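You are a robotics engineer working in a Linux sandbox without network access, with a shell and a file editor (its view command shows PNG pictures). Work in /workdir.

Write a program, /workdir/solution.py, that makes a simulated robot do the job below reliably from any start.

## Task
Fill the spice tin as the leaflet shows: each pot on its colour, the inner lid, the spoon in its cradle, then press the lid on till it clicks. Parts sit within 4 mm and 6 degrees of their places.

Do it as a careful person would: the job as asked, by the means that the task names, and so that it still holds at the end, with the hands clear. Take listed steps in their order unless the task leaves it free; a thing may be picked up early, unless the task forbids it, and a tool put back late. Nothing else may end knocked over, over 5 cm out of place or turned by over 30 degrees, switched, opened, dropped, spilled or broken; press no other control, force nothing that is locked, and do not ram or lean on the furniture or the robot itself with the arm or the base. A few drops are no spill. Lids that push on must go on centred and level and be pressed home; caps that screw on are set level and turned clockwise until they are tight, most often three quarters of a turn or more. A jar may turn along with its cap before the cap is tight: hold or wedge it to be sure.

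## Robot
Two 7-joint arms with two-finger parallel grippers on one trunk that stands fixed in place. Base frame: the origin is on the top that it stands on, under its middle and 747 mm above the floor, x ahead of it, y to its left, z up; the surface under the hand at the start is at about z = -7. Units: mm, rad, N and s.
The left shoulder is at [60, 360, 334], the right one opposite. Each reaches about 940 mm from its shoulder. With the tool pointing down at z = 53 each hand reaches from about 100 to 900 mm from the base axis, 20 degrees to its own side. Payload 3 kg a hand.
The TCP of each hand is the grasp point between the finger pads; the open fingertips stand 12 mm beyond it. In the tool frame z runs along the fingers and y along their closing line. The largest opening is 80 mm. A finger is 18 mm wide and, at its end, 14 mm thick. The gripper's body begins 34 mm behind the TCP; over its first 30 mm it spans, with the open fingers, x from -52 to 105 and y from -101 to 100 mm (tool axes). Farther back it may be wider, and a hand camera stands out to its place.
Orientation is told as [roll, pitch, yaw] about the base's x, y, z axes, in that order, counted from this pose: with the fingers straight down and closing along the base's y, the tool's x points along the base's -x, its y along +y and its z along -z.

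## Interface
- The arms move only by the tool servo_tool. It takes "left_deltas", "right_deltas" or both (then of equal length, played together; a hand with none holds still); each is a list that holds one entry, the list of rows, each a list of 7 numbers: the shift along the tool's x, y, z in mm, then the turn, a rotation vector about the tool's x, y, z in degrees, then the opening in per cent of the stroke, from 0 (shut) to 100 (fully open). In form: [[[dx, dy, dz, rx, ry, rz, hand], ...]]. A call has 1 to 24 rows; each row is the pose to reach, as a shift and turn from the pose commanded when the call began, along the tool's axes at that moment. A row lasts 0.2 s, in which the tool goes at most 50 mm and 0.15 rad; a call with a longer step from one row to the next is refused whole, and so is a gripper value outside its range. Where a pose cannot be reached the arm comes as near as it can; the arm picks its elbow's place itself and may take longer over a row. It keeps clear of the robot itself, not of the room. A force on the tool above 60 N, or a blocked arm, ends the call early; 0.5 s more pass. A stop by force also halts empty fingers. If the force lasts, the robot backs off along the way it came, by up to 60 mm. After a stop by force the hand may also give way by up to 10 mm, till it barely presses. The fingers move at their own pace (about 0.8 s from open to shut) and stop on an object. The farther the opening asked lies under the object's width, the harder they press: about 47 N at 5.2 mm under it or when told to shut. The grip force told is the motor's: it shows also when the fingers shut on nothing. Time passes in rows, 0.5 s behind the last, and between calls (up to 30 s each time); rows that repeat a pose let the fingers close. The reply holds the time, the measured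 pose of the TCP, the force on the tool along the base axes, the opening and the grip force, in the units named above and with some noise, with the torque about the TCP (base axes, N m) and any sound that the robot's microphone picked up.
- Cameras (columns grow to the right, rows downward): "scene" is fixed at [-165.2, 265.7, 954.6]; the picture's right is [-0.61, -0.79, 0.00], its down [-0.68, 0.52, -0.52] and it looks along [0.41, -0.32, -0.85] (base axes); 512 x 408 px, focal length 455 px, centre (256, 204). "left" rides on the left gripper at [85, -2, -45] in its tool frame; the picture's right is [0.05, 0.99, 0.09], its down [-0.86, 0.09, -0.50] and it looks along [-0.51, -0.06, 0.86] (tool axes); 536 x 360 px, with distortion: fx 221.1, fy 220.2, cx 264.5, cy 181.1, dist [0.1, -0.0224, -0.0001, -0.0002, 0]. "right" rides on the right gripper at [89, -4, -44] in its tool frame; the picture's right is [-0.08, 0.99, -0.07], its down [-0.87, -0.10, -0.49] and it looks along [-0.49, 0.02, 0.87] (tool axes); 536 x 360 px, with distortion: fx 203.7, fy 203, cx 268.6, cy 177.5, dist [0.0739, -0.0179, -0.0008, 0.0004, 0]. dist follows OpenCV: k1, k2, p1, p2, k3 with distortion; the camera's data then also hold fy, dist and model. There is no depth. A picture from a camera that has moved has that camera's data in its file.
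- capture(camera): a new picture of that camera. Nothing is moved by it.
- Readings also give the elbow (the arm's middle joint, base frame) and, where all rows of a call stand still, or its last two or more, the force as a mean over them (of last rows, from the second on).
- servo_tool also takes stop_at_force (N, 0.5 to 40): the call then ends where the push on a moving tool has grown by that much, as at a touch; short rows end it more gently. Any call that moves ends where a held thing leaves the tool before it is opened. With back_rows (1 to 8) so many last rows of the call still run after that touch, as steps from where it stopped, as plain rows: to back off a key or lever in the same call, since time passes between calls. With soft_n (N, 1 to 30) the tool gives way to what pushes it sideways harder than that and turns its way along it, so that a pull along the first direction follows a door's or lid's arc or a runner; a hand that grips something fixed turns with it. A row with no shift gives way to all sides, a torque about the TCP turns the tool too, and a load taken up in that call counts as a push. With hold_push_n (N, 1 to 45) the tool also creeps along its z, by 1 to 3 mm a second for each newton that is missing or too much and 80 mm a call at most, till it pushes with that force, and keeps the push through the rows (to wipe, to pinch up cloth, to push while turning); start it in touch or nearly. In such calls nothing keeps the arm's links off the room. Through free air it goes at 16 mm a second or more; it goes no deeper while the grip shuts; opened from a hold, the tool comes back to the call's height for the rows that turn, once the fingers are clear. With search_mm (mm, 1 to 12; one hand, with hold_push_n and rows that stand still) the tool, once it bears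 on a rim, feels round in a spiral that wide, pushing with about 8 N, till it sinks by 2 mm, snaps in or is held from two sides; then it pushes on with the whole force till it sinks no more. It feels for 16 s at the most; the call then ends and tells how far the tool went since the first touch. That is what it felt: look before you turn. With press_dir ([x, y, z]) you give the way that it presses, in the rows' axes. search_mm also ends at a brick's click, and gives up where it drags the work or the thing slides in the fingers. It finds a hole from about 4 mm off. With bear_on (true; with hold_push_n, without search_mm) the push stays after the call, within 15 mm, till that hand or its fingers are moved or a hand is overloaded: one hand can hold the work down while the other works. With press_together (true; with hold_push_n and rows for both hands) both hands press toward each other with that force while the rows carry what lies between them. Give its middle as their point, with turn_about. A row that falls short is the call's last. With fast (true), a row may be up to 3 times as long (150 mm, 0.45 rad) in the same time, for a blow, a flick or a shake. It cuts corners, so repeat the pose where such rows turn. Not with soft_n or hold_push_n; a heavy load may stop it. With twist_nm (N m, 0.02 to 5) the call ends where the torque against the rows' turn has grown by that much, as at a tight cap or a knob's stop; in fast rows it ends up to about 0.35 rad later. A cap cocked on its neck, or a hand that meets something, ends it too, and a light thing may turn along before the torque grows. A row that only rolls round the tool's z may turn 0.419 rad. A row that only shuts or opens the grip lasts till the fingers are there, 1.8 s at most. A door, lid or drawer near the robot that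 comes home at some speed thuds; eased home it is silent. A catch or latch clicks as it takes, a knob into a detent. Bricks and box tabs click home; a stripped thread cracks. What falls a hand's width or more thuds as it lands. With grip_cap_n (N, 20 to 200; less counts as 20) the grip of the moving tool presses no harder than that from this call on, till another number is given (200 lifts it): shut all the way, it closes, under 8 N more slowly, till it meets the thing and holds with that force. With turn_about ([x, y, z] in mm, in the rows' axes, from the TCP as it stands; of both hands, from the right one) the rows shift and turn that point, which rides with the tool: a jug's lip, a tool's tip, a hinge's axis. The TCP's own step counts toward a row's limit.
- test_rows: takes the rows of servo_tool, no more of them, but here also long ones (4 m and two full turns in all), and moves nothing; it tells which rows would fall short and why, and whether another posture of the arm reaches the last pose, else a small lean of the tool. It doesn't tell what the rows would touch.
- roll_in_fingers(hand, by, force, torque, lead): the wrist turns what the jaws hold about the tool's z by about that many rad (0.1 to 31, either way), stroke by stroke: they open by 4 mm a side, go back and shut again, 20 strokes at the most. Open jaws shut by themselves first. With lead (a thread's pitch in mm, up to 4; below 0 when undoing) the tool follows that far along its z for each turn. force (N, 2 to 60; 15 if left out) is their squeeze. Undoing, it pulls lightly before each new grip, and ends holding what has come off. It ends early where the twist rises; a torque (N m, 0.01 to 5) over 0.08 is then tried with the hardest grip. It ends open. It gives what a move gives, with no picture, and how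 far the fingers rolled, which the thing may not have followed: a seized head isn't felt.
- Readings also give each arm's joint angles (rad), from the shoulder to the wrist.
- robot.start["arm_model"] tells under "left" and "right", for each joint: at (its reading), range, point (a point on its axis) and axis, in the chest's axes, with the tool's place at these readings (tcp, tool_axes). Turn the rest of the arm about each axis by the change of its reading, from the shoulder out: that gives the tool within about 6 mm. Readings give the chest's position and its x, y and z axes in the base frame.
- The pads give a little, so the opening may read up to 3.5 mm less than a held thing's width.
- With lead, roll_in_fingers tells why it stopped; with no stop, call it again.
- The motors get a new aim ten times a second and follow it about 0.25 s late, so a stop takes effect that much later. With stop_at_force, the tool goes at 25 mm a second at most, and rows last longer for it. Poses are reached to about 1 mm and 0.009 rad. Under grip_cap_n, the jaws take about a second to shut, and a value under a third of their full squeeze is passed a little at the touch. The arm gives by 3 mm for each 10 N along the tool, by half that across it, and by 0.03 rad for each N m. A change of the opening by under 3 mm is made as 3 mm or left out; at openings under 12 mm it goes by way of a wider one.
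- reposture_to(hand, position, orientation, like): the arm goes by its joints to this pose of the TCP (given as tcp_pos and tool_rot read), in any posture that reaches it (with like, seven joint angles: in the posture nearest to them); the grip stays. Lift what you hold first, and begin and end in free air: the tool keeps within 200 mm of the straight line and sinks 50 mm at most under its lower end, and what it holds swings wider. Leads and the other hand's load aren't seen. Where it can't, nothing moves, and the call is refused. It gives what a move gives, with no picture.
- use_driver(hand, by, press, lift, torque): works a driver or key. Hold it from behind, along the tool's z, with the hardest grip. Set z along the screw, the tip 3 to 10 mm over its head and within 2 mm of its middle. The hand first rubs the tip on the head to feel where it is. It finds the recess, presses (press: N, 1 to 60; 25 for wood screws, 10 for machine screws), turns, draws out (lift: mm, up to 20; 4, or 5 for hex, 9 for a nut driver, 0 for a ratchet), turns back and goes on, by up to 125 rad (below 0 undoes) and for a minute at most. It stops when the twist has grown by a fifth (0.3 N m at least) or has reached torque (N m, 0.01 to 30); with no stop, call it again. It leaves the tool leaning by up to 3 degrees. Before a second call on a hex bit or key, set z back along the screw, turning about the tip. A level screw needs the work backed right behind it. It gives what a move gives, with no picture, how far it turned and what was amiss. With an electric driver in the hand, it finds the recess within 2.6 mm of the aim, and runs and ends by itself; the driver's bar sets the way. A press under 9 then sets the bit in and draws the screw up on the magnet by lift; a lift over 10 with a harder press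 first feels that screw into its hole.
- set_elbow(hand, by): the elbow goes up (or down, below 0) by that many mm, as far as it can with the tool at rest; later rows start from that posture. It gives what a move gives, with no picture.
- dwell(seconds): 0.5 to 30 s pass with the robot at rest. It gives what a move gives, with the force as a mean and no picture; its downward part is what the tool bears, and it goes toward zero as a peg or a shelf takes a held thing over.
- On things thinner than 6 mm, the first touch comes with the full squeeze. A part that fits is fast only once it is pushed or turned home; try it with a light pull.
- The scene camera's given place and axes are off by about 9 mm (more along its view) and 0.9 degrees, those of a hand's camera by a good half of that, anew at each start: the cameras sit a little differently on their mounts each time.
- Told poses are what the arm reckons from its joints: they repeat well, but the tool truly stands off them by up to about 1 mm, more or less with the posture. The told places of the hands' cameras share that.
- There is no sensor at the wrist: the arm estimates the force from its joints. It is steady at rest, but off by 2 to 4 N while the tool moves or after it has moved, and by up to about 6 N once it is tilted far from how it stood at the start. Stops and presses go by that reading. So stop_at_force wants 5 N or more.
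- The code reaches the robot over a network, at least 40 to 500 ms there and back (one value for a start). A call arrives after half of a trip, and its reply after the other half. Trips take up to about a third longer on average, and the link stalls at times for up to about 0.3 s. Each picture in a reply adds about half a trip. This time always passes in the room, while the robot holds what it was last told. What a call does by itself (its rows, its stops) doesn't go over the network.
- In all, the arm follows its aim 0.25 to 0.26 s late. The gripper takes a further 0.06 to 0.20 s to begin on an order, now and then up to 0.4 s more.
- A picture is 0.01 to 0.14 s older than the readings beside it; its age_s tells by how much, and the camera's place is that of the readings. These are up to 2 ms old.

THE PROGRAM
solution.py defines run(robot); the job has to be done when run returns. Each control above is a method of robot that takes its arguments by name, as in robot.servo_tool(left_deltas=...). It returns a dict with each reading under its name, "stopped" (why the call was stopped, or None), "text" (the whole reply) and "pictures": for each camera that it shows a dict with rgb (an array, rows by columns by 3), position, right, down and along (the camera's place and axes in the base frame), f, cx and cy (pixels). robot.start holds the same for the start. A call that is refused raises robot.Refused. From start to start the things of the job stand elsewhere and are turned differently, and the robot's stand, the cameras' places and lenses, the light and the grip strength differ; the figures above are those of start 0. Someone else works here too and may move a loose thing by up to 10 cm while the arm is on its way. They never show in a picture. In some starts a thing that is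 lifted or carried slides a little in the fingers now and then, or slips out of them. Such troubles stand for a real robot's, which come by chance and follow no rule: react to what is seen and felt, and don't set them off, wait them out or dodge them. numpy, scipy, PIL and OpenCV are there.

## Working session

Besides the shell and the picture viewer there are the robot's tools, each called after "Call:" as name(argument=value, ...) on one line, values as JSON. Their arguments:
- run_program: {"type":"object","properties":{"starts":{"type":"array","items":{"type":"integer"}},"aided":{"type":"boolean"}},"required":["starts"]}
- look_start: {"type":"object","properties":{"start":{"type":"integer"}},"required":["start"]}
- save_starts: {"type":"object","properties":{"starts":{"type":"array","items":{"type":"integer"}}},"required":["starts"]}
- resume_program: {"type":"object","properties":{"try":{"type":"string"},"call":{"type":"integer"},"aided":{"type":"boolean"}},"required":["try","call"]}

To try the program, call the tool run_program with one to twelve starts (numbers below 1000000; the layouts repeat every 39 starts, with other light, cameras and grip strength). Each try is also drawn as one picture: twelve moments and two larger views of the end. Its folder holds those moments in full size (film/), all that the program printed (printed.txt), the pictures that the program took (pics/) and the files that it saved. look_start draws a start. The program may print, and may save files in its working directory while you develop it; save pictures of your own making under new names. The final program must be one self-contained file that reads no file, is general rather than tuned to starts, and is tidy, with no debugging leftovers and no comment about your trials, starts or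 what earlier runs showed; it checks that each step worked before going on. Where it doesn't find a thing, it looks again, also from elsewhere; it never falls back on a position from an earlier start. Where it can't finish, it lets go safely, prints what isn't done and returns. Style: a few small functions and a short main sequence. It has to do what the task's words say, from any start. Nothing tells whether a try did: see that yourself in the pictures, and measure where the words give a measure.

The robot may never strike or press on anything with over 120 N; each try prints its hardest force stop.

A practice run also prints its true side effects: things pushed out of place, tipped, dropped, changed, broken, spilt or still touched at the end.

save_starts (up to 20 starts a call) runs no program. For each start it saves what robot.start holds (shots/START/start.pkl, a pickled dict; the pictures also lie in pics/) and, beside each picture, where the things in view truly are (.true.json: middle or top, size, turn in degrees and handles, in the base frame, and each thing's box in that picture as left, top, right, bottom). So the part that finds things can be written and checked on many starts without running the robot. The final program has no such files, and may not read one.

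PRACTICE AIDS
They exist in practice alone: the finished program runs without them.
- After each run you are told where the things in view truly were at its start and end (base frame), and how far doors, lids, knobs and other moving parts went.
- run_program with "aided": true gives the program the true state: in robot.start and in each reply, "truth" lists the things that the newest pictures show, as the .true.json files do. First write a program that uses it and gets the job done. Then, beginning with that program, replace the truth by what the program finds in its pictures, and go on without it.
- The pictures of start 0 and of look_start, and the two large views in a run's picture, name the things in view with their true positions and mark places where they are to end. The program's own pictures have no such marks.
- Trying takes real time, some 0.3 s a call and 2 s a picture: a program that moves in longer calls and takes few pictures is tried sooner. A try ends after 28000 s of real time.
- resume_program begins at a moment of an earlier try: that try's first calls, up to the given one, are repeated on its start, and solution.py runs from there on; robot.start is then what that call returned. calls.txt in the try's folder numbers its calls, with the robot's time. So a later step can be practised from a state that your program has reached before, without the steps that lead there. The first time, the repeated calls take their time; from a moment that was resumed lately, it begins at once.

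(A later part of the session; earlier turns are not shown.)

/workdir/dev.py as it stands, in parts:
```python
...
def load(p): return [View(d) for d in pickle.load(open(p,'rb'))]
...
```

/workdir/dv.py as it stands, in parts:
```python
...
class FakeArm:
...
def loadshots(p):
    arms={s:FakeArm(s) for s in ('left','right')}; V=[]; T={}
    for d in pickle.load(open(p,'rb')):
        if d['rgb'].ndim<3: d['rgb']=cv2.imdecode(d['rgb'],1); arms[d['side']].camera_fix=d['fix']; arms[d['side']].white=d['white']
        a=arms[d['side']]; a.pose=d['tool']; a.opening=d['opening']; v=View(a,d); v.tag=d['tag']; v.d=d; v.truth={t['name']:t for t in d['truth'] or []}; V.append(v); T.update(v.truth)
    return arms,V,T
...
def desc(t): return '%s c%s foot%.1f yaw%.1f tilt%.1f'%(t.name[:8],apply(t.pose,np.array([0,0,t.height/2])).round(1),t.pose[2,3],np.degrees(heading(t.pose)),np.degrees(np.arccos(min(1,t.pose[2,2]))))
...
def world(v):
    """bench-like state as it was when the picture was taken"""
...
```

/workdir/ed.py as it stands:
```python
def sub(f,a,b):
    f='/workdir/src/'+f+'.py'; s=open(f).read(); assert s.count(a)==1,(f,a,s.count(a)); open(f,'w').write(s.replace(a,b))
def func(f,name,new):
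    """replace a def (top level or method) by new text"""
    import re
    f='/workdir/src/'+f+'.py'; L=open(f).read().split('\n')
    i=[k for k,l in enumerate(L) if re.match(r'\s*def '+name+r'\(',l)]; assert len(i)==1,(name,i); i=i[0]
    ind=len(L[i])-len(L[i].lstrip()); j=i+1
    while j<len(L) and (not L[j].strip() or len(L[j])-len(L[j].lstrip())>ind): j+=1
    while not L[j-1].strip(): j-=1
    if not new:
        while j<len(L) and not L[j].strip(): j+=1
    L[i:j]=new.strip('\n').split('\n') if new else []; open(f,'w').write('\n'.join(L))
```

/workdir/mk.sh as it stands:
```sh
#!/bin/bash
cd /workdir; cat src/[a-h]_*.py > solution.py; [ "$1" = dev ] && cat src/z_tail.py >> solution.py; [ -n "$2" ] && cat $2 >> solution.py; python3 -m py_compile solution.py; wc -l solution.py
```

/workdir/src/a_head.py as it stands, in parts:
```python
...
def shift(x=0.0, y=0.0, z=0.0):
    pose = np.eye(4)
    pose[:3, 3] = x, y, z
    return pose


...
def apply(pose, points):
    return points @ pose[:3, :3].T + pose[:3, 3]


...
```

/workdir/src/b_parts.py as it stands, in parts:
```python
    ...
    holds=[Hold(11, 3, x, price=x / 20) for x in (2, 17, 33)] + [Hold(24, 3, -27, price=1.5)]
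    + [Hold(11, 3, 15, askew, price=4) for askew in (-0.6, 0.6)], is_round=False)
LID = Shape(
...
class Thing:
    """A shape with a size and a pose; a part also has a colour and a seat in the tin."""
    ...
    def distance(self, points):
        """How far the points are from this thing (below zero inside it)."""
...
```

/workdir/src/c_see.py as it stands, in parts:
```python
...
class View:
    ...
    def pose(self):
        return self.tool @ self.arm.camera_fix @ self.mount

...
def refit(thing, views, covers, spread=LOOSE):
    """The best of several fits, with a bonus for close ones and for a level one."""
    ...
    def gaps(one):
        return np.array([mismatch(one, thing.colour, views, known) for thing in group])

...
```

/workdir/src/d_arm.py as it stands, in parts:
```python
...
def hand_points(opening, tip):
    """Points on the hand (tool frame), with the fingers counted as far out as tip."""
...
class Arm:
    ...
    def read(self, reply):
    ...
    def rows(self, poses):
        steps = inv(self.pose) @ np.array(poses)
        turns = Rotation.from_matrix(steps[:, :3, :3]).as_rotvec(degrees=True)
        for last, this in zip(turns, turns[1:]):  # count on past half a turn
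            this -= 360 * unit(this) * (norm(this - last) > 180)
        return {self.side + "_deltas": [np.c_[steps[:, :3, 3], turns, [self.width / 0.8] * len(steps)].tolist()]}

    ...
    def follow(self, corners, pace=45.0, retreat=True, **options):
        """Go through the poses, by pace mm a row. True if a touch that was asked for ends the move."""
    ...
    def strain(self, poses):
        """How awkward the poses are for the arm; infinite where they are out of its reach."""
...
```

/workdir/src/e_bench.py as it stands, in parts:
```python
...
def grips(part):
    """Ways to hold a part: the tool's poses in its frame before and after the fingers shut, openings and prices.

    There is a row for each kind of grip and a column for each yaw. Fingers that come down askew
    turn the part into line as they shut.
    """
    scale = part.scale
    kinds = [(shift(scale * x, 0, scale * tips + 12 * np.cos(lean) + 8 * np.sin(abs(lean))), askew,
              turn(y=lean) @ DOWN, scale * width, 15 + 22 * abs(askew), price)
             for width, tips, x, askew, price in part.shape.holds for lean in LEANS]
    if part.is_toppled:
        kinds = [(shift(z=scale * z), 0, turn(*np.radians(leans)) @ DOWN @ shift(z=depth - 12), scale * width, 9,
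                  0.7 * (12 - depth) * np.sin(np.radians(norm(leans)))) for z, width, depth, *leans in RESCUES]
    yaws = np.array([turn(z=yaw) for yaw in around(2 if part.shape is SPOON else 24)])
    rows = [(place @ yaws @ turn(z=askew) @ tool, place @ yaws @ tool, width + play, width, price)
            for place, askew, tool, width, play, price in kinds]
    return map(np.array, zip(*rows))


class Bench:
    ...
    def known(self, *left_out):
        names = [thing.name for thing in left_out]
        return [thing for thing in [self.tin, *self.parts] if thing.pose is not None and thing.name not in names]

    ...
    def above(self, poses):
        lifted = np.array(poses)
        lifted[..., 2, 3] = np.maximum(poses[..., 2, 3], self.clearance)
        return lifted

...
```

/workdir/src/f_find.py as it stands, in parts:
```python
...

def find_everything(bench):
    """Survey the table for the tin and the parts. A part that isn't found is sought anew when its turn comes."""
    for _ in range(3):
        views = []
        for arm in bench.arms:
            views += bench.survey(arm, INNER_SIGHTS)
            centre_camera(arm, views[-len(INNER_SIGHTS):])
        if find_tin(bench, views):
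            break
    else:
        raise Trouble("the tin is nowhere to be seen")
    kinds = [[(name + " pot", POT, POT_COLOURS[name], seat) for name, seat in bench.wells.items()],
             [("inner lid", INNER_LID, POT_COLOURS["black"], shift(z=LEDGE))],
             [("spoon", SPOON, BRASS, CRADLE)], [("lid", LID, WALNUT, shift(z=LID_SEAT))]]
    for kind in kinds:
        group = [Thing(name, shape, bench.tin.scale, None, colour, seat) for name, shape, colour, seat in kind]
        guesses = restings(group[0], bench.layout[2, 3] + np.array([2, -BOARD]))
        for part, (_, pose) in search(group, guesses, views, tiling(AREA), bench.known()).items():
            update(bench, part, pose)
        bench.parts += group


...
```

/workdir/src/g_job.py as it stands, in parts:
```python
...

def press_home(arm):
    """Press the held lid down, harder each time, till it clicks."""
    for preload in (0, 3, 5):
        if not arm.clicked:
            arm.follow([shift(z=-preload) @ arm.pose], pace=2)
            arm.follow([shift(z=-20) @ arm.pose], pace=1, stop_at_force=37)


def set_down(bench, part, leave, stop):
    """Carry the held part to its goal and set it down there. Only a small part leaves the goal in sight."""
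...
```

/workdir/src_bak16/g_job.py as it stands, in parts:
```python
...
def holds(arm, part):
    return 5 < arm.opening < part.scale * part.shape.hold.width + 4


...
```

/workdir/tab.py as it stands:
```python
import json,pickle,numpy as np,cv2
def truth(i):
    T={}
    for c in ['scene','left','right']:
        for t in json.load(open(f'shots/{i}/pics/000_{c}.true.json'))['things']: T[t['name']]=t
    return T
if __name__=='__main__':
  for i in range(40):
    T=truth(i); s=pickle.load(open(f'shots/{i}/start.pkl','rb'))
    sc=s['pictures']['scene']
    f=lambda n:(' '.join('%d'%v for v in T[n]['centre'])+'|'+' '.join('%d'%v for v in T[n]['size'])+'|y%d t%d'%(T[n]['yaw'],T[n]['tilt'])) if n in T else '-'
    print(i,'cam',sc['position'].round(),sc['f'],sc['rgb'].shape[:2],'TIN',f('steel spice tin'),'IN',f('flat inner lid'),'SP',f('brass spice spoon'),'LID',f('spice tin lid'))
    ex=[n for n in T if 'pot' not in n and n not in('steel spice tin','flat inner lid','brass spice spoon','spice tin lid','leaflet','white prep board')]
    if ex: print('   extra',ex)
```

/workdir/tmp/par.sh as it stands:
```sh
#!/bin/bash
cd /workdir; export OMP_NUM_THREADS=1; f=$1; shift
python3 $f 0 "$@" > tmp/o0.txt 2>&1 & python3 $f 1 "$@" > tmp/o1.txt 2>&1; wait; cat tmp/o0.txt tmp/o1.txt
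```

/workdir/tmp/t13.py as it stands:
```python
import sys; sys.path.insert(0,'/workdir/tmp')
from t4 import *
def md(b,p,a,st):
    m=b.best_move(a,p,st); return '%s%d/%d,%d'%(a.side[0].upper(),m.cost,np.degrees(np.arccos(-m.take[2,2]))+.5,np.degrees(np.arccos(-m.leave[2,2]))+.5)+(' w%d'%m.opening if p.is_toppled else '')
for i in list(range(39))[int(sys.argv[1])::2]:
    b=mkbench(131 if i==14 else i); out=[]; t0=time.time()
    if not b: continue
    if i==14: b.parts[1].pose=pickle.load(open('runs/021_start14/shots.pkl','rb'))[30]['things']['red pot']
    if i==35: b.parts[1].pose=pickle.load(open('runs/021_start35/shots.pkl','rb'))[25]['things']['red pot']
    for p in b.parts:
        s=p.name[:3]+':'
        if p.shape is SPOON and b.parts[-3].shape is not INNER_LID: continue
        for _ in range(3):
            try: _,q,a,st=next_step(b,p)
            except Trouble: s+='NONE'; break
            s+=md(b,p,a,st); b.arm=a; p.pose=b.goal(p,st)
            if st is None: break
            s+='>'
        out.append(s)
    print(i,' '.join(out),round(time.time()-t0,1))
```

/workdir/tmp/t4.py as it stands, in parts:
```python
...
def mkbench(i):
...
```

```bash
cd /workdir && cat tmp/t4.py | head -30; sed -n '/PUT lid/,/TROUBLE/p' runs/030_start102/log.txt | sed 's/ q \[[^]]*\]//' | tail -8 | cut -c1-210;  sed -n '/PUT inner/,/TROUBLE/p' runs/030_start120/log.txt | cut -c1-260 | awk '/ test /{n++; if(n>2)next}{print}' | tail -9; grep -h "spoon\|STOP" runs/021_start7/log.txt | head -5 | cut -c1-140;  sed -n '/PUT spoon/,/PUT lid/p' runs/021_start7/log.txt | grep servo | head -5 | cut -c1-150
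```

```text
import sys; sys.path.insert(0,'/workdir')
from dv import *
from tab import truth
class Rb: pass
def mkbench(i):
    T=truth(i)
    if 'steel spice tin' not in T: return None
    r=Rb(); r.start=pickle.load(open(f'shots/{i}/start.pkl','rb')); b=Bench(r)
    t=T['steel spice tin']; s=t['size'][0]/200
    def P(t,h): return shift(*t['centre'][:2],t['centre'][2]-t['size'][2]/2)@turn(z=np.radians(t['yaw']))
    b.tin=Thing('tin',TIN,s,P(t,0)); b.layout=b.tin.pose
    W=dict(zip('purple orange yellow red green black blue'.split(),WELLS))
    for n,tn,S,seat in [(c,c+' spice pot',POT,shift(*W[c],4)) for c in POT_COLOURS]+[('inner','flat inner lid',INNER_LID,shift(z=60)),('spoon','brass spice spoon',SPOON,CRADLE),('lid','spice tin lid',LID,shift(z=64))]:
        if tn in T: b.parts.append(Thing(n,S,s,P(T[tn],0),None,seat))
    return b
if __name__=='__main__':
  for i in range(39):
    b=mkbench(i)
    if not b: continue
    out=[]; t0=time.time(); b.arm=b.arms[0]
    for p in b.parts:
        a=best_arm(b,p,b.goal(p))
        if a is None:
            try: st=stopover(b,p); out.append(p.name[:3]+':RELAY')
            except Trouble: out.append(p.name[:3]+':NONE')
        else:
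            c,tk,lv=b.options(a,p,b.goal(p))[0]; b.arm=a
            out.append('%s:%s%d/%d'%(p.name[:3],a.side[0].upper(),c,round(np.degrees(np.arcsin(lv[2,0])))))
        p.pose=b.goal(p)
    print(i,b.tin.pose[:2,3].round(),' '.join(out),round(time.time()-t0,1))
 515.1      servo l [322.3 306.4 118.4] rot [  0.  20. -28.] F [0.  1.2 0.5] w 26.9 
 517.4      servo l [322.9 306.3 111.1] rot [ -0.  20. -28.] F [-1.   2.   1.1] w 26.9 stopped in row 7 (left hand): TOUCH
 517.4   lower ok dz 0.4 (0.1s)
 518.3      servo l [322.9 306.3 111.1] rot [ -0.  20. -28.] F [-1.1  2.1  0.9] w 26.9 
 523.0      servo l [324.8 304.7 101. ] rot [  0.  20. -28.] F [-6.5  4.4 34.5] w 27.3 
 524.3      servo l [324.7 304.8 100.2] rot [ -0.  20. -28.] F [-10.8   5.3  41.4] w 27.3 heard: snap
 526.3      servo l [324.6 304.8 100.2] rot [  0.  20. -28.] F [-1.3  1.4  3.9] w 27.3 stops so far: 1, the hardest at 61 N | stopped in row 7 (left hand): the force on the tool passed its limit at 61 N (the re
 526.3 TROUBLE the left arm stopped: stopped in row 7 (left hand): the force on the tool passed its limit at 61 N (the readings are from after the stop); the commanded pose is now the measured one
 432.4   track #55 ok sc0.78 mm0.08 inner lid c[432.4 186.3  14. ] yaw63.9 tilt0.0 ERR [0.4 0.3 0. ] dyaw -0.1 ttilt 0 (0.1s)
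 435.6      servo l [432.1 185.7  22.9] rot [  0.  20. 169.] F [-0.6  0.2  0.2] w 33.8 q [ 0.3  0.4  0.   2.4 -2.4  0.1 -0.6] 
 437.5      servo l [432.1 185.9  23. ] rot [  0.  20. 169.] F [-0.3  0.3  0. ] w 18.2 q [ 0.3  0.4  0.   2.4 -2.4  0.1 -0.6] 
 438.7      servo l [433.  186.2  34.8] rot [  0.  20. 169.] F [-0.5  1.  -1.5] w 18.2 q [ 0.3  0.4 -0.   2.4 -2.4  0.  -0.6] 
 441.2      servo l [433.4 185.9 155.1] rot [  0.  20. 169.] F [-2.2  0.9 -2.9] w 18.2 q [ 1.6  0.4 -1.3  2.5 -2.2 -0.4 -0.7] 
 441.2      test left hand would fall short: row 3, 4, 5, 6 (row 3: joint 5, 6 at its end (1 is at the shoulder); short by 4.0 mm and 0.07 rad; another posture of the arm reaches the last pose)
 441.2      test left hand would fall short: row 3, 4, 5, 6 (row 3: joint 5, 6 at its end (1 is at the shoulder); short by 32.0 mm and 0.576 rad; another posture of the arm reaches the last pose)
 460.0      servo l [433.1 186.1 256. ] rot [  0.  21. 169.] F [-1.4 -0.8 -2.1] w 18.2 q [ 2.2  0.2 -1.8  2.3 -2.9 -0.6 -0. ] left hand out of reach, approached as far as the arm can: row 3 (row 3: joint 5, 6 at its end (1 is at the shoulder); short by 22.0 mm
 460.0 TROUBLE the left arm stopped: out of reach
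         found spoon c[ 195.  -289.5   16.7] yaw-94.4 tilt0.0 ERR [ 1.   0.5 -0.3] dyaw -0.4 ttilt 0
 382.8 PUT spoon
 382.8   move left STOPOVER [403.2 131.5   5. ] (4.5s)
 400.2   track #66 ok sc0.51 mm0.20 spoon c[ 195.8 -290.    16.7] yaw-92.3 tilt0.0 ERR [ 1.8 -0.  -0.3] dyaw 1.7 ttilt 0 (0.1s)
 406.6   track #67 ok sc0.60 mm0.16 spoon c[ 196.1 -286.2   10.2] yaw-92.9 tilt3.7 ERR [ 2.1  3.8 -6.8] dyaw 1.1 ttilt 0 (0.1s)
 389.4      servo r [285.1 -97.3 320. ] rot [ -0.  10. 130.] F [-0.9  0.6 -0.3] w 27.0 q [ 1.  -0.6 -0.   2.7 -0.2  1.1 -1.2] 
 400.2      servo l [ 197.3 -261.3  152.6] rot [ 0. 20. 86.] F [-1.   1.1  2.1] w 39.9 q [ 1.3  0.4  0.1  2.1  0.2  0.3 -3.7] 
 402.3      servo l [ 196.1 -261.8  153.2] rot [-0. 20. 87.] F [0.2 0.4 2.2] w 39.9 q [ 1.1  0.4  0.2  2.1  0.   0.3 -3.5] 
 406.6      servo l [ 197.2 -251.4   59.5] rot [-0. 20. 88.] F [-2.5 -1.5  3.1] w 39.9 q [ 1.1  0.6  0.2  2.1 -0.2  0.1 -3.3] 
 409.4      servo l [ 197.8 -259.4   24.9] rot [-0. 17. 87.] F [-1.7 -1.   2.7] w 39.9 q [ 1.1  0.7  0.2  2.  -0.3  0.1 -3.3] 
```

```bash
cd /workdir && cat > tmp/p1.py <<'EOF'
import sys; sys.path.insert(0,'/workdir/tmp')
from t4 import *
def fromrun(run,i):
    d=pickle.load(open(run+'/shots.pkl','rb'))[i]; b=mkbench(0); v=type('V',(),dict(d=d,arm=FakeArm('left')))(); w=world(v)
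    b.tin,b.parts,b.seated,b.layout,b.T=w.tin,w.parts,w.seated,w.layout,w.T; return b
if __name__=='__main__':
  for run,i in (('runs/030_start124',72),('runs/030_start121',60)):
    b=fromrun(run,i); p=b.T['spoon']; print(desc(p),desc(b.tin)); takes,leaves,op,wd,pr=grips(p)
    for a in b.arms:
        tools=p.pose@takes; st=a.strain(np.linspace(tools,b.above(tools),3)); rows=[]
        for r,c in np.argwhere(np.isfinite(st).any(0)):
            t=tools[r,c]; gaps={}
            for th in b.known(p)+[TRUNK]:
                g=min(th.distance(apply(t,hand_points(op[r],6)-(0,0,k))).min() for k in (0,18,40))
                if g<8: gaps[th.name]=round(float(g),1)
            rows.append((min(gaps.values(),default=9),a.side,p.shape.holds[r//len(LEANS)][2:4],int(np.degrees(LEANS[r%len(LEANS)]).round()),int(c),st[:,r,c].round(0).tolist(),gaps))
        for x in sorted(rows,key=lambda x:-x[0])[:7]: print('  ',*x[1:])
EOF
python3 tmp/p1.py
```

```text
spoon c[ 194.2 -289.7   17.2] foot13.0 yaw-94.1 tilt0.0 tin c[ 286.4 -102.2   44.3] foot5.7 yaw-94.4 tilt0.0
   left (-27, 0) 26 1 [4.0, 4.0, 4.0] {'tin': -1.4, 'inner lid': 5.3, 'trunk': 2.0}
   left (15, -0.6) 57 1 [3.0, 3.0, 3.0] {'tin': -1.8, 'orange pot': 5.4, 'inner lid': -0.3}
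   left (15, -0.6) -20 0 [1.0, 1.0, 1.0] {'tin': -2.6, 'orange pot': 0.9, 'inner lid': 2.4, 'trunk': 3.9}
   left (-27, 0) 20 1 [3.0, 3.0, 3.0] {'tin': 4.4, 'trunk': -4.1}
   left (15, -0.6) 45 1 [4.0, 4.0, 4.0] {'tin': -0.4, 'inner lid': 7.5, 'trunk': -4.1}
   left (15, -0.6) 70 1 [3.0, 3.0, 3.0] {'tin': -3.5, 'yellow pot': -4.0, 'orange pot': -5.1, 'blue pot': 1.3, 'inner lid': -0.2}
   left (15, -0.6) -28 0 [0.0, 0.0, 0.0] {'tin': -2.0, 'orange pot': -5.8, 'inner lid': 7.5}
   right (15, -0.6) 57 1 [0.0, 0.0, 0.0] {'tin': -1.8, 'orange pot': 5.4, 'inner lid': -0.3}
   right (-27, 0) 38 1 [4.0, 11.0, 12.0] {'tin': -2.3, 'inner lid': 2.2}
   right (-27, 0) 32 1 [12.0, inf, inf] {'tin': -3.1, 'inner lid': -0.1, 'trunk': 5.6}
   right (-27, 0) 45 1 [1.0, 3.0, 3.0] {'tin': -3.4, 'orange pot': 7.8, 'inner lid': -0.3}
   right (2, 0) 57 1 [0.0, 1.0, 2.0] {'tin': -3.2, 'orange pot': 5.7, 'blue pot': 6.2, 'inner lid': -0.3, 'trunk': -3.9}
   right (15, -0.6) 45 1 [1.0, 3.0, 3.0] {'tin': -0.4, 'inner lid': 7.5, 'trunk': -4.1}
   right (15, -0.6) 70 1 [0.0, 0.0, 0.0] {'tin': -3.5, 'yellow pot': -4.0, 'orange pot': -5.1, 'blue pot': 1.3, 'inner lid': -0.2}
spoon c[ 209.3 -290.    13.4] foot9.1 yaw-95.2 tilt0.0 tin c[312.  -97.5  41.6] foot1.5 yaw-95.4 tilt0.0
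   left (-27, 0) 20 1 [4.0, 4.0, 4.0] {'tin': 6.9, 'trunk': 4.9}
   left (15, -0.6) 45 1 [3.0, 3.0, 3.0] {'tin': 2.0, 'inner lid': 6.9, 'trunk': 1.1}
   left (15, -0.6) 0 0 [10.0, 10.0, 10.0] {'tin': 1.1, 'inner lid': 6.0, 'trunk': -1.3}
   left (15, -0.6) 57 1 [3.0, 3.0, 3.0] {'tin': -2.6, 'inner lid': 0.4}
   left (15, -0.6) -20 0 [0.0, 0.0, 0.0] {'tin': -3.3, 'inner lid': 4.3}
   left (15, -0.6) -28 0 [0.0, 0.0, 0.0] {'tin': -3.7, 'orange pot': -1.6, 'inner lid': 7.2}
   left (15, -0.6) -10 0 [2.0, 2.0, 2.0] {'tin': -3.8, 'inner lid': 6.9, 'trunk': 7.3}
   right (-27, 0) 26 1 [21.0, inf, inf] {'tin': 2.3, 'inner lid': 7.5}
   right (15, -0.6) 45 1 [0.0, 1.0, 2.0] {'tin': 2.0, 'inner lid': 6.9, 'trunk': 1.1}
   right (-27, 0) 32 1 [6.0, 23.0, 22.0] {'tin': -1.4, 'inner lid': 3.6}
   right (2, 0) 57 1 [0.0, 0.0, 1.0] {'tin': -2.4, 'orange pot': 5.6, 'inner lid': -0.4, 'trunk': 4.2}
   right (15, -0.6) 57 1 [0.0, 0.0, 0.0] {'tin': -2.6, 'inner lid': 0.4}
   right (2, 0) 45 1 [2.0, 7.0, 10.0] {'tin': -0.7, 'inner lid': 5.5, 'trunk': -2.8}
   right (-27, 0) 45 1 [0.0, 1.0, 2.0] {'tin': -3.0, 'inner lid': -0.3}
```

```bash
cd /workdir && cat > tmp/p2.py <<'EOF'
import sys; sys.path.insert(0,'/workdir/tmp')
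from p1 import *
import dv
for run,i in (('runs/030_start124',72),('runs/030_start121',60),('runs/030_start115',66),('runs/030_start140',66))[int(sys.argv[1])::2]:
    b=fromrun(run,i); p=b.T['spoon']; print(desc(p),desc(b.tin))
    p.shape=SPOON._replace(holds=[Hold(24 if x<-20 else 11,3,x,k) for x in (-27,-4,15,33) for k in (-.9,-.6,-.3,0,.3,.6,.9)]); dv.SPOON=p.shape
    takes,leaves,op,wd,pr=grips(p); rows=[]
    for a in b.arms:
        tools=p.pose@takes; st=a.strain(np.linspace(tools,b.above(tools),3)).max(0)
        for r,c in np.argwhere(st<30):
            t=tools[r,c]; P=np.vstack([apply(t,hand_points(op[r],6)-(0,0,k)) for k in (0,18,40)])
            if t[2,2]>-.48: continue
            g=[min(th.distance(P).min() for th in b.known(p)),TRUNK.distance(P).min(),P[:,2].min()-b.layout[2,3]+12]
            rows.append((min(g),a.side[0],p.shape.holds[r//len(LEANS)][2:4],int(np.degrees(LEANS[r%len(LEANS)]).round()),int(c),int(st[r,c]),np.round(g)))
    for x in sorted(rows,key=lambda x:-x[0])[:8]: print('  ',*x[1:])
EOF
tmp/par.sh tmp/p2.py
```

```text
spoon c[ 194.2 -289.7   17.2] foot13.0 yaw-94.1 tilt0.0 tin c[ 286.4 -102.2   44.3] foot5.7 yaw-94.4 tilt0.0
   l (33, -0.9) -28 0 0 [13.  8. 13.]
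   l (33, -0.6) 57 1 3 [ 1.  2. 22.]
   r (33, -0.6) 57 1 0 [ 1.  2. 22.]
   l (15, -0.9) -20 0 0 [ 1.  7. 28.]
   l (33, -0.9) 57 1 2 [-0.  6. 22.]
   r (33, -0.9) 57 1 0 [-0.  6. 22.]
   l (-27, -0.9) 0 0 1 [-1. 13. 28.]
   l (15, -0.9) -28 0 0 [-1. 17. 13.]
spoon c[ 230.1 -271.5   14.7] foot10.6 yaw-71.2 tilt0.0 tin c[310.8 -66.1  41.4] foot3.5 yaw-83.3 tilt0.0
   l (33, 0.9) -20 1 0 [37. 36. 28.]
   l (15, 0.9) -20 1 0 [30. 27. 28.]
   r (33, 0.6) 45 0 1 [26. 29. 26.]
   l (15, 0.9) 45 0 4 [31. 30. 26.]
   r (15, 0.9) 45 0 0 [31. 30. 26.]
   l (33, 0.9) -10 1 1 [40. 26. 28.]
   r (33, 0.6) 38 0 5 [28. 25. 26.]
   r (15, -0.6) 32 1 13 [23. 24. 27.]
spoon c[ 209.3 -290.    13.4] foot9.1 yaw-95.2 tilt0.0 tin c[312.  -97.5  41.6] foot1.5 yaw-95.4 tilt0.0
   l (33, -0.9) -28 0 0 [15. 21. 13.]
   l (33, -0.9) -20 0 0 [19. 11. 28.]
   l (15, -0.9) -10 0 1 [ 9.  9. 29.]
   l (-27, 0) 20 1 3 [ 7.  5. 28.]
   l (15, -0.9) -20 0 0 [ 3. 20. 28.]
   r (15, -0.3) 45 1 4 [ 3.  5. 26.]
   r (-4, -0.3) 38 1 6 [ 3.  2. 27.]
   l (-27, -0.6) 10 0 8 [ 1.  3. 29.]
spoon c[ 199.4 -254.7   15.9] foot12.1 yaw-85.1 tilt0.0 tin c[258.8 -50.9  40.4] foot5.5 yaw-84.3 tilt0.0
   l (33, -0.9) -20 0 0 [28. 22. 27.]
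   l (15, -0.9) -10 0 0 [19. 20. 27.]
   l (15, -0.9) -20 0 0 [14. 31. 27.]
   l (-27, 0) 26 1 2 [13. 18. 26.]
   l (-27, 0) 20 1 2 [18. 12. 27.]
   l (33, -0.9) -28 0 0 [25. 32. 12.]
   l (33, -0.9) -10 0 0 [35. 11. 27.]
   r (15, -0.3) 45 1 2 [10. 12. 25.]
```

```bash
cd /workdir && cat > tmp/e35.py <<'EOF'
from ed import *
sub('e_bench','15 + 22 * abs(askew)','15 + 38 * askew ** 2')
func('g_job','press_home','''
def press_home(arm):
    """Press the held lid down, harder each time, till it clicks."""
    for preload in (0, 3, 5):
        if not arm.clicked:
            arm.follow([shift(z=-preload) @ arm.pose], pace=2)
        if not arm.clicked:
            arm.follow([shift(z=-28) @ arm.pose], pace=1.2, stop_at_force=37)
''')
EOF
PYTHONPATH=. python3 tmp/e35.py; sed -i 's/for x in (-27,-4,15,33) for k in (-.9,-.6,-.3,0,.3,.6,.9)/for x in (22,26,30) for k in (-1,-.9,-.8,-.7)/; s/\[:8\]/[:9]/' tmp/p2.py; python3 tmp/p2.py 0 | head -10; grep -n "" runs/030_start124/calls.txt | awk '/ 46[0-9]\.| 47[0-2]\./' | cut -c1-100 | head; grep -l "w 39.[0-9] .*\|w 40.[0-9] " runs/0*/log.txt | wc -l; grep -h -A3 "stopped in row.*TOUCH" runs/0{27,28,29,30}*/log.txt | grep snap | sed 's/.*F \[/[/; s/ q \[[^]]*\]//' | grep -o "row [0-9]*" | sort -k2 -n | uniq -c | tr '\n' ' '; grep -h snap runs/0{28,29,30}*/log.txt | grep -o "row [0-9]*" | sort -k2 -n | uniq -c | tr '\n' ' '
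```

```text
spoon c[ 194.2 -289.7   17.2] foot13.0 yaw-94.1 tilt0.0 tin c[ 286.4 -102.2   44.3] foot5.7 yaw-94.4 tilt0.0
   l (22, -1) -28 0 0 [14. 15. 13.]
   l (26, -1) -28 0 0 [18. 13. 13.]
   l (30, -1) -28 0 0 [21. 11. 13.]
   l (30, -0.9) -28 0 0 [10.  9. 13.]
   l (26, -0.9) -28 0 0 [ 6. 11. 13.]
   l (22, -1) -20 0 0 [19.  5. 28.]
   l (22, -0.9) -20 0 0 [ 8.  3. 28.]
   l (26, -1) -20 0 0 [23.  3. 28.]
   l (22, -0.9) -28 0 0 [ 2. 13. 13.]
336:336 460.0 s servo_tool
337:337 460.1 s capture
338:338 462.8 s servo_tool
339:339 464.6 s servo_tool
340:340 466.6 s servo_tool
341:341 467.9 s servo_tool
342:342 468.9 s servo_tool
343:343 468.9 s capture
344:344 469.0 s test_rows
345:345 470.0 s servo_tool
31
      1 row 7       2 row 9       1 row 11       6 row 12       8 row 13       8 row 14       9 row 15       5 row 16       1 row 17       1 row 19       1 row 7       2 row 9       1 row 11       4 row 12       4 row 13       7 row 14       7 row 15       5 row 16       1 row 19 
```

```bash
cd /workdir && cat > tmp/e36.py <<'EOF'
from ed import *
sub('b_parts','''    + [Hold(11, 3, 15, askew, price=4) for askew in (-0.6, 0.6)], is_round=False)''','''    + [Hold(11, 3, 20, askew, price=7 * abs(askew)) for askew in (-1, -0.6, 0.6, 1)], is_round=False)''')
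EOF
PYTHONPATH=. python3 tmp/e36.py; cat > tmp/mkx.py <<'EOF'
"""dev harness: restore the bench from a logged picture"""
import sys,pickle,numpy as np
D=pickle.load(open(sys.argv[1]+'/shots.pkl','rb')); i=int(sys.argv[2]); d=D[i]
A={x['side']:(x['fix'].tolist(),x['white'].tolist()) for x in D}
open('tmp/x4.py','w').write('''
def find_everything(bench):
    P=%r; A=%r; seated=%r; s=%r; bench.layout=np.array(%r)
    W=dict(zip('purple orange yellow red green black blue'.split(),WELLS))
    bench.tin=Thing('tin',TIN,s,np.array(P['tin']))
    for n,S,c,seat in [(c+' pot',POT,POT_COLOURS[c],shift(*W[c],4)) for c in POT_COLOURS]+[('inner lid',INNER_LID,POT_COLOURS['black'],shift(z=LEDGE)),('spoon',SPOON,BRASS,CRADLE),('lid',LID,WALNUT,shift(z=LID_SEAT))]:
        bench.parts.append(Thing(n,S,s,np.array(P[n]),c,seat))
    bench.seated=[p for p in bench.parts if p.name in seated]
    for a in bench.arms: a.camera_fix,a.white=map(np.array,A[a.side])
    bench.arm=bench.arms[%d]
_pil=put_in_layer
def put_in_layer(bench,layer):
    layer=[p for p in layer if p not in bench.seated]
    if layer: _pil(bench,layer)
'''%({k:v.tolist() for k,v in d['things'].items()},A,d['seated'],float(d['scale']),d['layout'].tolist(),d['side']=='right'))
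print(d['tag'],d['seated'][-1],A['left'][1])
EOF
python3 tmp/mkx.py runs/030_start124 73; sed -n 345,349p runs/030_start124/calls.txt; ./mk.sh dev tmp/x4.py; tmp/par.sh tmp/t13.py | sed -E 's/(pur|red|yel|ora|gre|blu|bla|inn|lid):[LR][0-9]+\/[0-9]+,[0-9]+ //g' | sort -n | tr '\n' ';'
```

```text
478.2 inner lid [142.12120056152344, 127.82762145996094, 122.61672973632812]
345 470.0 s servo_tool
346 470.1 s capture
347 478.2 s servo_tool
348 478.3 s capture
349 478.4 s test_rows
1385 solution.py
0 spo:L18/20,20 3.8;1 spo:R22/45,45 3.1;2 spo:L18/0,0 3.5;4 spo:L18/20,20>L7/0,0 10.7;5 spo:L8/10,10 3.2;6 spo:L8/10,10 3.9;8 spo:R10/20,20>R7/0,0 7.6;9 spo:L8/0,0 3.5;10 3.1;11 spo:L14/20,20>L7/0,0 11.7;12 spo:L10/10,10 3.4;13 spo:R22/45,45 2.6;14 spo:L9/10,10 3.3;15 spo:L19/45,45 2.2;16 spo:L12/10,10 3.3;18 spo:R17/38,38 3.5;19 spo:L8/0,0 3.4;20 spo:L9/0,0 3.6;21 spo:L18/26,26>L8/0,0 12.2;22 3.0;23 spo:L17/20,20 3.1;24 4.8;25 spo:L14/10,10 3.5;27 spo:L13/32,32>L18/38,38 7.0;29 spo:L9/20,20 3.0;30 spo:L9/0,0 3.7;31 spo:L14/32,32 2.0;33 spo:R12/26,26 3.7;34 spo:L19/45,45 2.5;35 red:L22/44,45>L12/20,20 spo:L9/20,20>L25/57,57 8.8;37 spo:L17/20,20>L7/0,0 13.9;38 spo:L15/20,20 3.9;
```

Call:
resume_program(try="030_start124", call=346, aided=true)

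```text
start 124: the program ran to its end; ended at 688 s after 160 calls; force stops 0; side effects: none; picture: runs/031_start124/film.png
truly, at the start (base frame, mm): yellow spice pot middle [207.0, 209.0, 34.0], turned 124.0 degrees; red spice pot middle [361.0, 97.0, 34.0], turned 25.0 degrees; green spice pot middle [312.0, 288.0, 22.0], turned 147.0 degrees; black spice pot middle [474.0, 60.0, 34.0], turned 138.0 degrees; blue spice pot middle [439.0, -83.0, 34.0], turned -58.0 degrees; orange spice pot middle [215.0, 101.0, 34.0], turned 14.0 degrees; purple spice pot middle [461.0, 287.0, 22.0], turned 40.0 degrees; flat inner lid middle [353.0, -307.0, 16.0], turned 127.0 degrees; brass spice spoon middle [194.0, -290.0, 17.0], turned -94.0 degrees; spice tin lid middle [223.0, -594.0, 27.0], turned 134.0 degrees; leaflet middle [593.0, -197.0, 127.0], turned -94.0 degrees; steel spice tin middle [287.0, -102.0, 45.0], turned -94.0 degrees; white prep board middle [309.0, -177.0, 4.0], turned -94.0 degrees
truly, at the end (base frame, mm): flat inner lid middle [287.0, -103.0, 78.0], turned -94.0 degrees; brass spice spoon middle [237.0, -100.0, 79.0], turned -94.0 degrees; spice tin lid middle [286.0, -103.0, 96.0], turned -171.0 degrees; steel spice tin middle [286.0, -103.0, 45.0], turned -94.0 degrees; white prep board middle [309.0, -177.0, 4.0], turned -94.0 degrees; white spoon middle [567.0, 808.0, 4.0], turned -75.0 degrees; wooden tasting tray middle [576.0, 818.0, 4.0], turned -90.0 degrees; leaflet middle [593.0, -197.0, 127.0], turned -94.0 degrees; blue ramekin middle [671.0, 813.0, 19.0], turned -94.0 degrees
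Done: the tin is filled and its lid has clicked home.
```

```bash
cd /workdir && ./lg.py 031 | cut -c1-900; sed 's/ q \[[^]]*\]//' runs/031_start124/log.txt | grep -v seated | sed -n '5,26p' | cut -c1-150
```

```text
== 031_start124
 | 0 spo: left STOPOVER spo [403.7 130.3 5.7] c37 - - <SEEK #7 T spoon e0 tilt0/0> L dz2.7 | 581 lid: R SLIP <SEEK #22 T lid e2 tilt4/4> - R dz3.4 (heard: snap) END 687.7 cpu 19.9
 490.3      servo l [ 224.4 -226.4  162.7] rot [  -2.  -19. -141.] F [ 0.5 -0.2  2.7] w 64.3 head pan, tilt: [-0.372, 1.131]
 491.3      servo l [ 192.5 -310.9  153.7] rot [  -0.  -20. -152.] F [ 1.4 -0.3  2. ] w 64.3 head pan, tilt: [-0.372, 1.131]
 491.3   track #0 ok sc0.64 mm0.09 spoon c[ 192.9 -290.5   17.2] yaw-96.2 tilt0.0 ERR [-1.1 -0.5  0.2] dyaw -2.2 ttilt 0 (0.1s)
 494.1      servo l [ 190.4 -311.3  151.7] rot [   0.  -20. -153.] F [ 1.8 -1.   1.2] w 64.3 head pan, tilt: [-0.372, 1.131]
 498.4      servo l [ 200.6 -306.    61. ] rot [  -0.  -20. -154.] F [ 1.3 -1.7  2.1] w 64.3 head pan, tilt: [-0.372, 1.131]
 498.4   track #1 ok sc0.61 mm0.10 spoon c[ 192.6 -290.3   17.2] yaw-97.0 tilt0.0 ERR [-1.4 -0.3  0.2] dyaw -3.0 ttilt 0 (0.1s)
 501.1      servo l [ 189.3 -311.7   30. ] rot [   0.  -20. -154.] F [ 1.7 -1.1  4.4] w 64.3 head pan, tilt: [-0.372, 1.131]
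 503.1      servo l [ 189.6 -311.4   30.3] rot [   0.  -20. -155.] F [ 1.9 -1.6  3. ] w 10.9 head pan, tilt: [-0.372, 1.131]
 504.0      servo l [ 189.3 -311.3   42.1] rot [   0.  -20. -155.] F [0.8 0.2 2.2] w 10.9 head pan, tilt: [-0.372, 1.131]
 505.9      servo l [ 190.6 -311.3  153.4] rot [   0.  -20. -155.] F [ 1.8 -1.8  1.1] w 10.9 head pan, tilt: [-0.372, 1.131]
 510.9      servo l [400.4 109.8 153.9] rot [ -0. -20. -94.] F [ 0.9 -0.7  2.2] w 10.9 head pan, tilt: [-0.372, 1.131]
 510.9   track held #2 LOST sc0.19 mm-1.00 spoon c[401.9 131.2 140.8] yaw-94.2 tilt0.3 ERR [ -1.1 -16.8   2.8] dyaw -0.2 ttilt 4 (0.0s)
 516.5      servo l [402.4 108.9  39.3] rot [  0. -20. -94.] F [1.6 0.9 2.9] w 10.9 head pan, tilt: [-0.372, 1.131]
 518.3      servo l [402.2 109.1  31.1] rot [ -0. -20. -94.] F [ 2.  -1.2  3.6] w 10.9 head pan, tilt: [-0.372, 1.131]
 520.3      servo l [401.9 108.2  23.3] rot [ -0. -20. -94.] F [ 1.6 -0.6  4.5] w 10.9 head pan, tilt: [-0.372, 1.131] | stopped in row 7 (left hand):
 520.3   lower ok dz 0.4 (0.1s)
 521.1      servo l [401.8 108.4  24.1] rot [ -0. -20. -94.] F [ 1.6 -0.6  3.5] w 10.9 head pan, tilt: [-0.372, 1.131]
 522.5      servo l [401.7 108.5  24.5] rot [ -0. -20. -94.] F [ 1.8 -0.3  4.1] w 19.8 head pan, tilt: [-0.372, 1.131]
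 523.4      servo l [402.  117.2  47.9] rot [ -0. -20. -94.] F [2.2 0.7 2.5] w 19.8 head pan, tilt: [-0.372, 1.131]
 525.1      servo l [401.9 118.1 153.3] rot [ -0. -20. -94.] F [0.8 0.6 1.2] w 19.8 head pan, tilt: [-0.372, 1.131]
 525.1   track #4 LOST sc0.24 mm-1.00 spoon c[403.4 129.8   9.9] yaw-94.2 tilt0.2 ERR [ -1.6 -17.2  -0.1] dyaw 0.8 ttilt 0 (0.1s)
 528.4      servo l [422.7 116.9 210.7] rot [  0.  20. -34.] F [2.3 0.7 1.9] w 19.8 head pan, tilt: [-0.372, 1.131]
```

```bash
cd /workdir && sed -i 's/for x in (22,26,30) for k in (-1,-.9,-.8,-.7)/for x in (10,15,20) for k in (-1,-1.1)/; s/\[:9\]/[:10]/' tmp/p2.py; python3 tmp/p2.py 0 | head -11 | tr '\n' ';'; cat > tmp/s5.py <<'EOF'
import sys; sys.path.insert(0,'/workdir')
from dv import *
E={}
for run in sorted(glob.glob('runs/02[89]*')+glob.glob('runs/030*'))[int(sys.argv[1])::2]:
    L=re.findall(r'track #(\d+) (\w+) sc(\S+) \S+ (.*?) c\[.*ERR \[([^]]*)\]',open(run+'/log.txt').read()); arms,V,T=loadshots(run+'/shots.pkl')
    for a,c in zip(L,L[1:]):
        i=int(c[0])
        if a[3]==c[3]!='tin' and i==int(a[0])+1 and a[1]==c[1]=='ok' and V[i].tool[2,3]<V[i-1].tool[2,3]-8:
            b=world(V[i]); p=b.T[c[3]]; cov=b.known(p); q,s=refit(p,[V[i],V[i-1]],cov,AT_REST); s1=fit(q,[V[i]],cov,AT_REST,2)[1]
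            e=np.abs(np.array(c[4].split(),float)).max()
            E.setdefault('MOVED' if e>13 else c[3][-5:] if 'pot' not in c[3] else 'pot',[]).append(round(float(s1),2))
print({k:sorted(v)[:6] for k,v in E.items()})
EOF
echo; tmp/par.sh tmp/s5.py
```

```text
spoon c[ 194.2 -289.7   17.2] foot13.0 yaw-94.1 tilt0.0 tin c[ 286.4 -102.2   44.3] foot5.7 yaw-94.4 tilt0.0;   l (10, -1.1) -20 0 0 [14. 13. 28.];   l (20, -1) -28 0 0 [14. 16. 13.];   l (15, -1.1) -20 0 0 [16. 11. 28.];   l (15, -1) -28 0 0 [11. 19. 13.];   l (20, -1.1) -28 0 0 [ 9. 18. 13.];   l (15, -1) -20 0 0 [14.  9. 28.];   l (10, -1) -20 0 0 [ 8. 12. 28.];   l (20, -1.1) -20 0 0 [17.  8. 28.];   l (15, -1.1) -28 0 0 [ 8. 21. 13.];   l (10, -1.1) -28 0 0 [ 7. 23. 13.];
{'pot': [0.58, 0.63, 0.63, 0.65, 0.65, 0.65], 'r lid': [0.62, 0.65, 0.69, 0.7, 0.7, 0.7], 'spoon': [0.45, 0.5, 0.53, 0.53, 0.54, 0.55], 'lid': [0.68, 0.71, 0.71, 0.72, 0.73, 0.74], 'MOVED': [0.04]}
{'pot': [0.57, 0.57, 0.58, 0.6, 0.62, 0.63], 'r lid': [0.63, 0.65, 0.67, 0.7, 0.7, 0.71], 'spoon': [0.46, 0.47, 0.47, 0.51, 0.52, 0.53], 'lid': [0.61, 0.66, 0.69, 0.69, 0.7, 0.72], 'MOVED': [0.09]}
```

```bash
cd /workdir && grep -A12 "track held.* lid c" runs/031_start124/log.txt | sed 's/ q \[[^]]*\]//; s/head pan.*\]//' | cut -c1-150 | head -9; sed -n '/PUT spoon/,/PUT lid/p' runs/030_start143/log.txt | grep "spoon c\|lower\|seated\|inner" | cut -c1-150; sed -n '/PUT spoon/,/PUT lid/p' runs/030_start134/log.txt | grep "spoon c\|lower\|seated\|inner" | cut -c1-150 | head -22
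```

```text
 661.4   track held #27 ok sc0.70 mm-1.00 lid c[ 286.7 -101.1  137. ] yaw-93.9 tilt1.2 ERR [0.7 0.9 1. ] ttilt 0 (0.1s)
 663.1      servo r [ 285.6 -102.6  128.7] rot [-1. 10. 26.] F [-2.6  0.3 -1.3] w 31.0 
 665.4      servo r [ 286.3 -102.5  119.7] rot [-1. 10. 26.] F [ 0.8  1.3 -2.8] w 31.0 
 667.2      servo r [ 286.6 -102.1  115.1] rot [-1. 10. 26.] F [-0.7  0.9  0. ] w 31.0  | stopped in row 6 (right hand): TOUCH
 667.2   lower ok dz 3.4 (0.1s)
 668.0      servo r [ 286.3 -101.9  115.2] rot [-1. 10. 26.] F [ 1.   0.3 -0.2] w 31.0 
 671.2      servo r [ 286.6 -102.4  112.5] rot [-1. 10. 26.] F [-1.1  2.4 -2.4] w 31.0  | heard: snap | stopped in row 13 (right hand): TOUCH
 673.0      servo r [ 286.6 -102.4  112.5] rot [-1. 10. 26.] F [-1.8 -0.3  0. ] w 40.0 
 674.0      servo r [ 288.6 -101.5  136.7] rot [-1. 10. 26.] F [-3.1 -1.1  0.7] w 40.0 
 686.2   seated? False [209.6   1.1] (0.0s)
 702.3   track #86 ok sc0.48 mm0.11 spoon c[ 249.3 -273.3   19. ] yaw-83.9 tilt5.4 ERR [ 0.3  1.7 -0. ] dyaw 0.1 ttilt 0 (0.1s)
 710.1   track #87 ok sc0.47 mm0.21 spoon c[ 249.1 -274.7   19. ] yaw-84.4 tilt0.0 ERR [ 0.1  0.3 -0. ] dyaw -0.4 ttilt 0 (0.1s)
 722.1   track #88 ok sc0.77 mm0.12 inner lid c[309.2 -68.9  77.6] yaw-85.3 tilt0.0 ERR [ 0.2  0.1 -0.4] dyaw -0.3 ttilt 0 (0.1s)
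 722.1   track held #88 ok sc0.56 mm-1.00 spoon c[259.3 -73.8 140.6] yaw-84.9 tilt1.1 ERR [-0.7  0.2  2.6] dyaw 0.1 ttilt 5 (0.0s)
 729.8   lower JAM dz 5.3 (0.0s)
 731.7   track #89 ok sc0.78 mm0.10 inner lid c[309.3 -69.4  77.6] yaw-85.4 tilt0.0 ERR [ 0.3  0.6 -0.4] dyaw -0.4 ttilt 0 (0.1s)
 731.7   track held #89 ok sc0.54 mm-1.00 spoon c[260.9 -73.5 140.4] yaw-85.4 tilt0.6 ERR [-0.1 -0.5  2.4] dyaw -0.4 ttilt 4 (0.0s)
 739.5   lower ok dz 4.3 (0.0s)
 745.7   track #91 ok sc0.84 mm0.19 spoon c[261.1 -71.8  78.4] yaw-85.1 tilt0.0 ERR [ 0.1  0.2 -0.6] dyaw -0.1 ttilt 0 (0.1s)
 745.7   seated? True [1.5 0.3] (0.0s)
 745.7   seated? True [1.5 0.2] (0.0s)
 759.7   track #94 ok sc0.67 mm0.08 inner lid c[310.  -70.3  77.6] yaw-85.1 tilt0.0 ERR [-0.  -0.3 -0.4] dyaw -0.1 ttilt 0 (0.2s)
 759.7   seated? True [1.9 1.1] (0.0s)
 759.7 ok inner lid
 759.7   seated? True [1.9 1.1] (0.0s)
 759.7   seated? True [1.9 1.1] (0.0s)
 759.7   track #94 ok sc0.70 mm0.08 spoon c[261.9 -71.9  78.4] yaw-84.1 tilt0.0 ERR [ 0.9  0.1 -0.6] dyaw 0.9 ttilt 0 (0.1s)
 759.7   seated? True [2.5 1.1] (0.0s)
 759.7   seated? True [2.5 1.1] (0.0s)
 759.7   seated? True [2.5 1.1] (0.0s)
 456.6   seated? False [216.1   1.2] (0.0s)
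 462.1   track #73 ok sc0.46 mm0.17 spoon c[ 235.4 -268.2   18.7] yaw-91.3 tilt0.0 ERR [ 0.4 -0.2 -0.3] dyaw 0.7 ttilt 0 (0.1s)
 468.6   track #74 ok sc0.54 mm0.18 spoon c[ 235.4 -268.2   18.7] yaw-91.4 tilt0.0 ERR [ 0.4 -0.2 -0.3] dyaw 0.6 ttilt 0 (0.1s)
 478.9   track #75 ok sc0.62 mm0.07 inner lid c[323.7 -66.1  73.1] yaw-93.0 tilt1.1 ERR [ 0.7 -0.1  0.1] dyaw 0.0 ttilt 0 (0.1s)
 478.9   track held #75 ok sc0.52 mm-1.00 spoon c[278.5 -63.3 127.1] yaw-93.7 tilt0.3 ERR [ 0.5 -0.3 -0.9] dyaw 0.3 ttilt 1 (0.0s)
 485.5   lower ok dz 0.8 (0.0s)
 490.2   track #77 ok sc0.61 mm0.06 spoon c[283.2 -64.2  73.9] yaw-90.9 tilt1.5 ERR [ 0.2 -0.2 -0.1] dyaw 0.1 ttilt 0 (0.1s)
 490.2   seated? False [4.5 2.6] (0.0s)
 500.2   SEEK #80 True spoon c[282.7 -64.2  73.9] yaw-91.4 tilt0.0 ERR [-0.3 -0.2 -0.1] dyaw -0.4 ttilt 0 (7.3s)
 500.2   seated? False [3.2 1.7] (0.0s)
 500.2   seated? False [3.2 1.7] (0.0s)
 513.0   track #81 ok sc0.58 mm0.06 spoon c[282.7 -64.3  73.9] yaw-91.7 tilt0.0 ERR [-0.3 -0.3 -0.1] dyaw -0.7 ttilt 0 (0.1s)
 516.9   track #82 ok sc0.54 mm0.12 spoon c[282.9 -63.9  73.9] yaw-91.8 tilt0.0 ERR [-0.1  0.1 -0.1] dyaw -0.8 ttilt 0 (0.1s)
 531.0   track #85 ok sc0.72 mm0.08 inner lid c[324.7 -64.7  73.1] yaw-94.2 tilt0.0 ERR [-0.3  1.3  0.1] dyaw -0.2 ttilt 0 (0.1s)
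 531.0   track held #85 ok sc0.55 mm-1.00 spoon c[279.4 -63.4 128.2] yaw-93.6 tilt0.4 ERR [ 0.4 -1.4  0.2] dyaw -0.6 ttilt 0 (0.0s)
 537.0   lower ok dz 0.1 (0.0s)
 541.6   track #87 ok sc0.58 mm0.08 spoon c[280.  -60.1  73.9] yaw-94.9 tilt0.0 ERR [-0.  -0.1 -0.1] dyaw 0.1 ttilt 0 (0.1s)
 541.6   seated? True [1.2 0.7] (0.0s)
 541.6   seated? True [1.  0.6] (0.0s)
 551.1   track #90 ok sc0.74 mm0.11 inner lid c[324.8 -65.9  73.1] yaw-94.3 tilt0.0 ERR [-0.2  0.1  0.1] dyaw -0.3 ttilt 0 (0.2s)
 551.1   seated? True [1.3 1.9] (0.0s)
 551.1 ok inner lid
```

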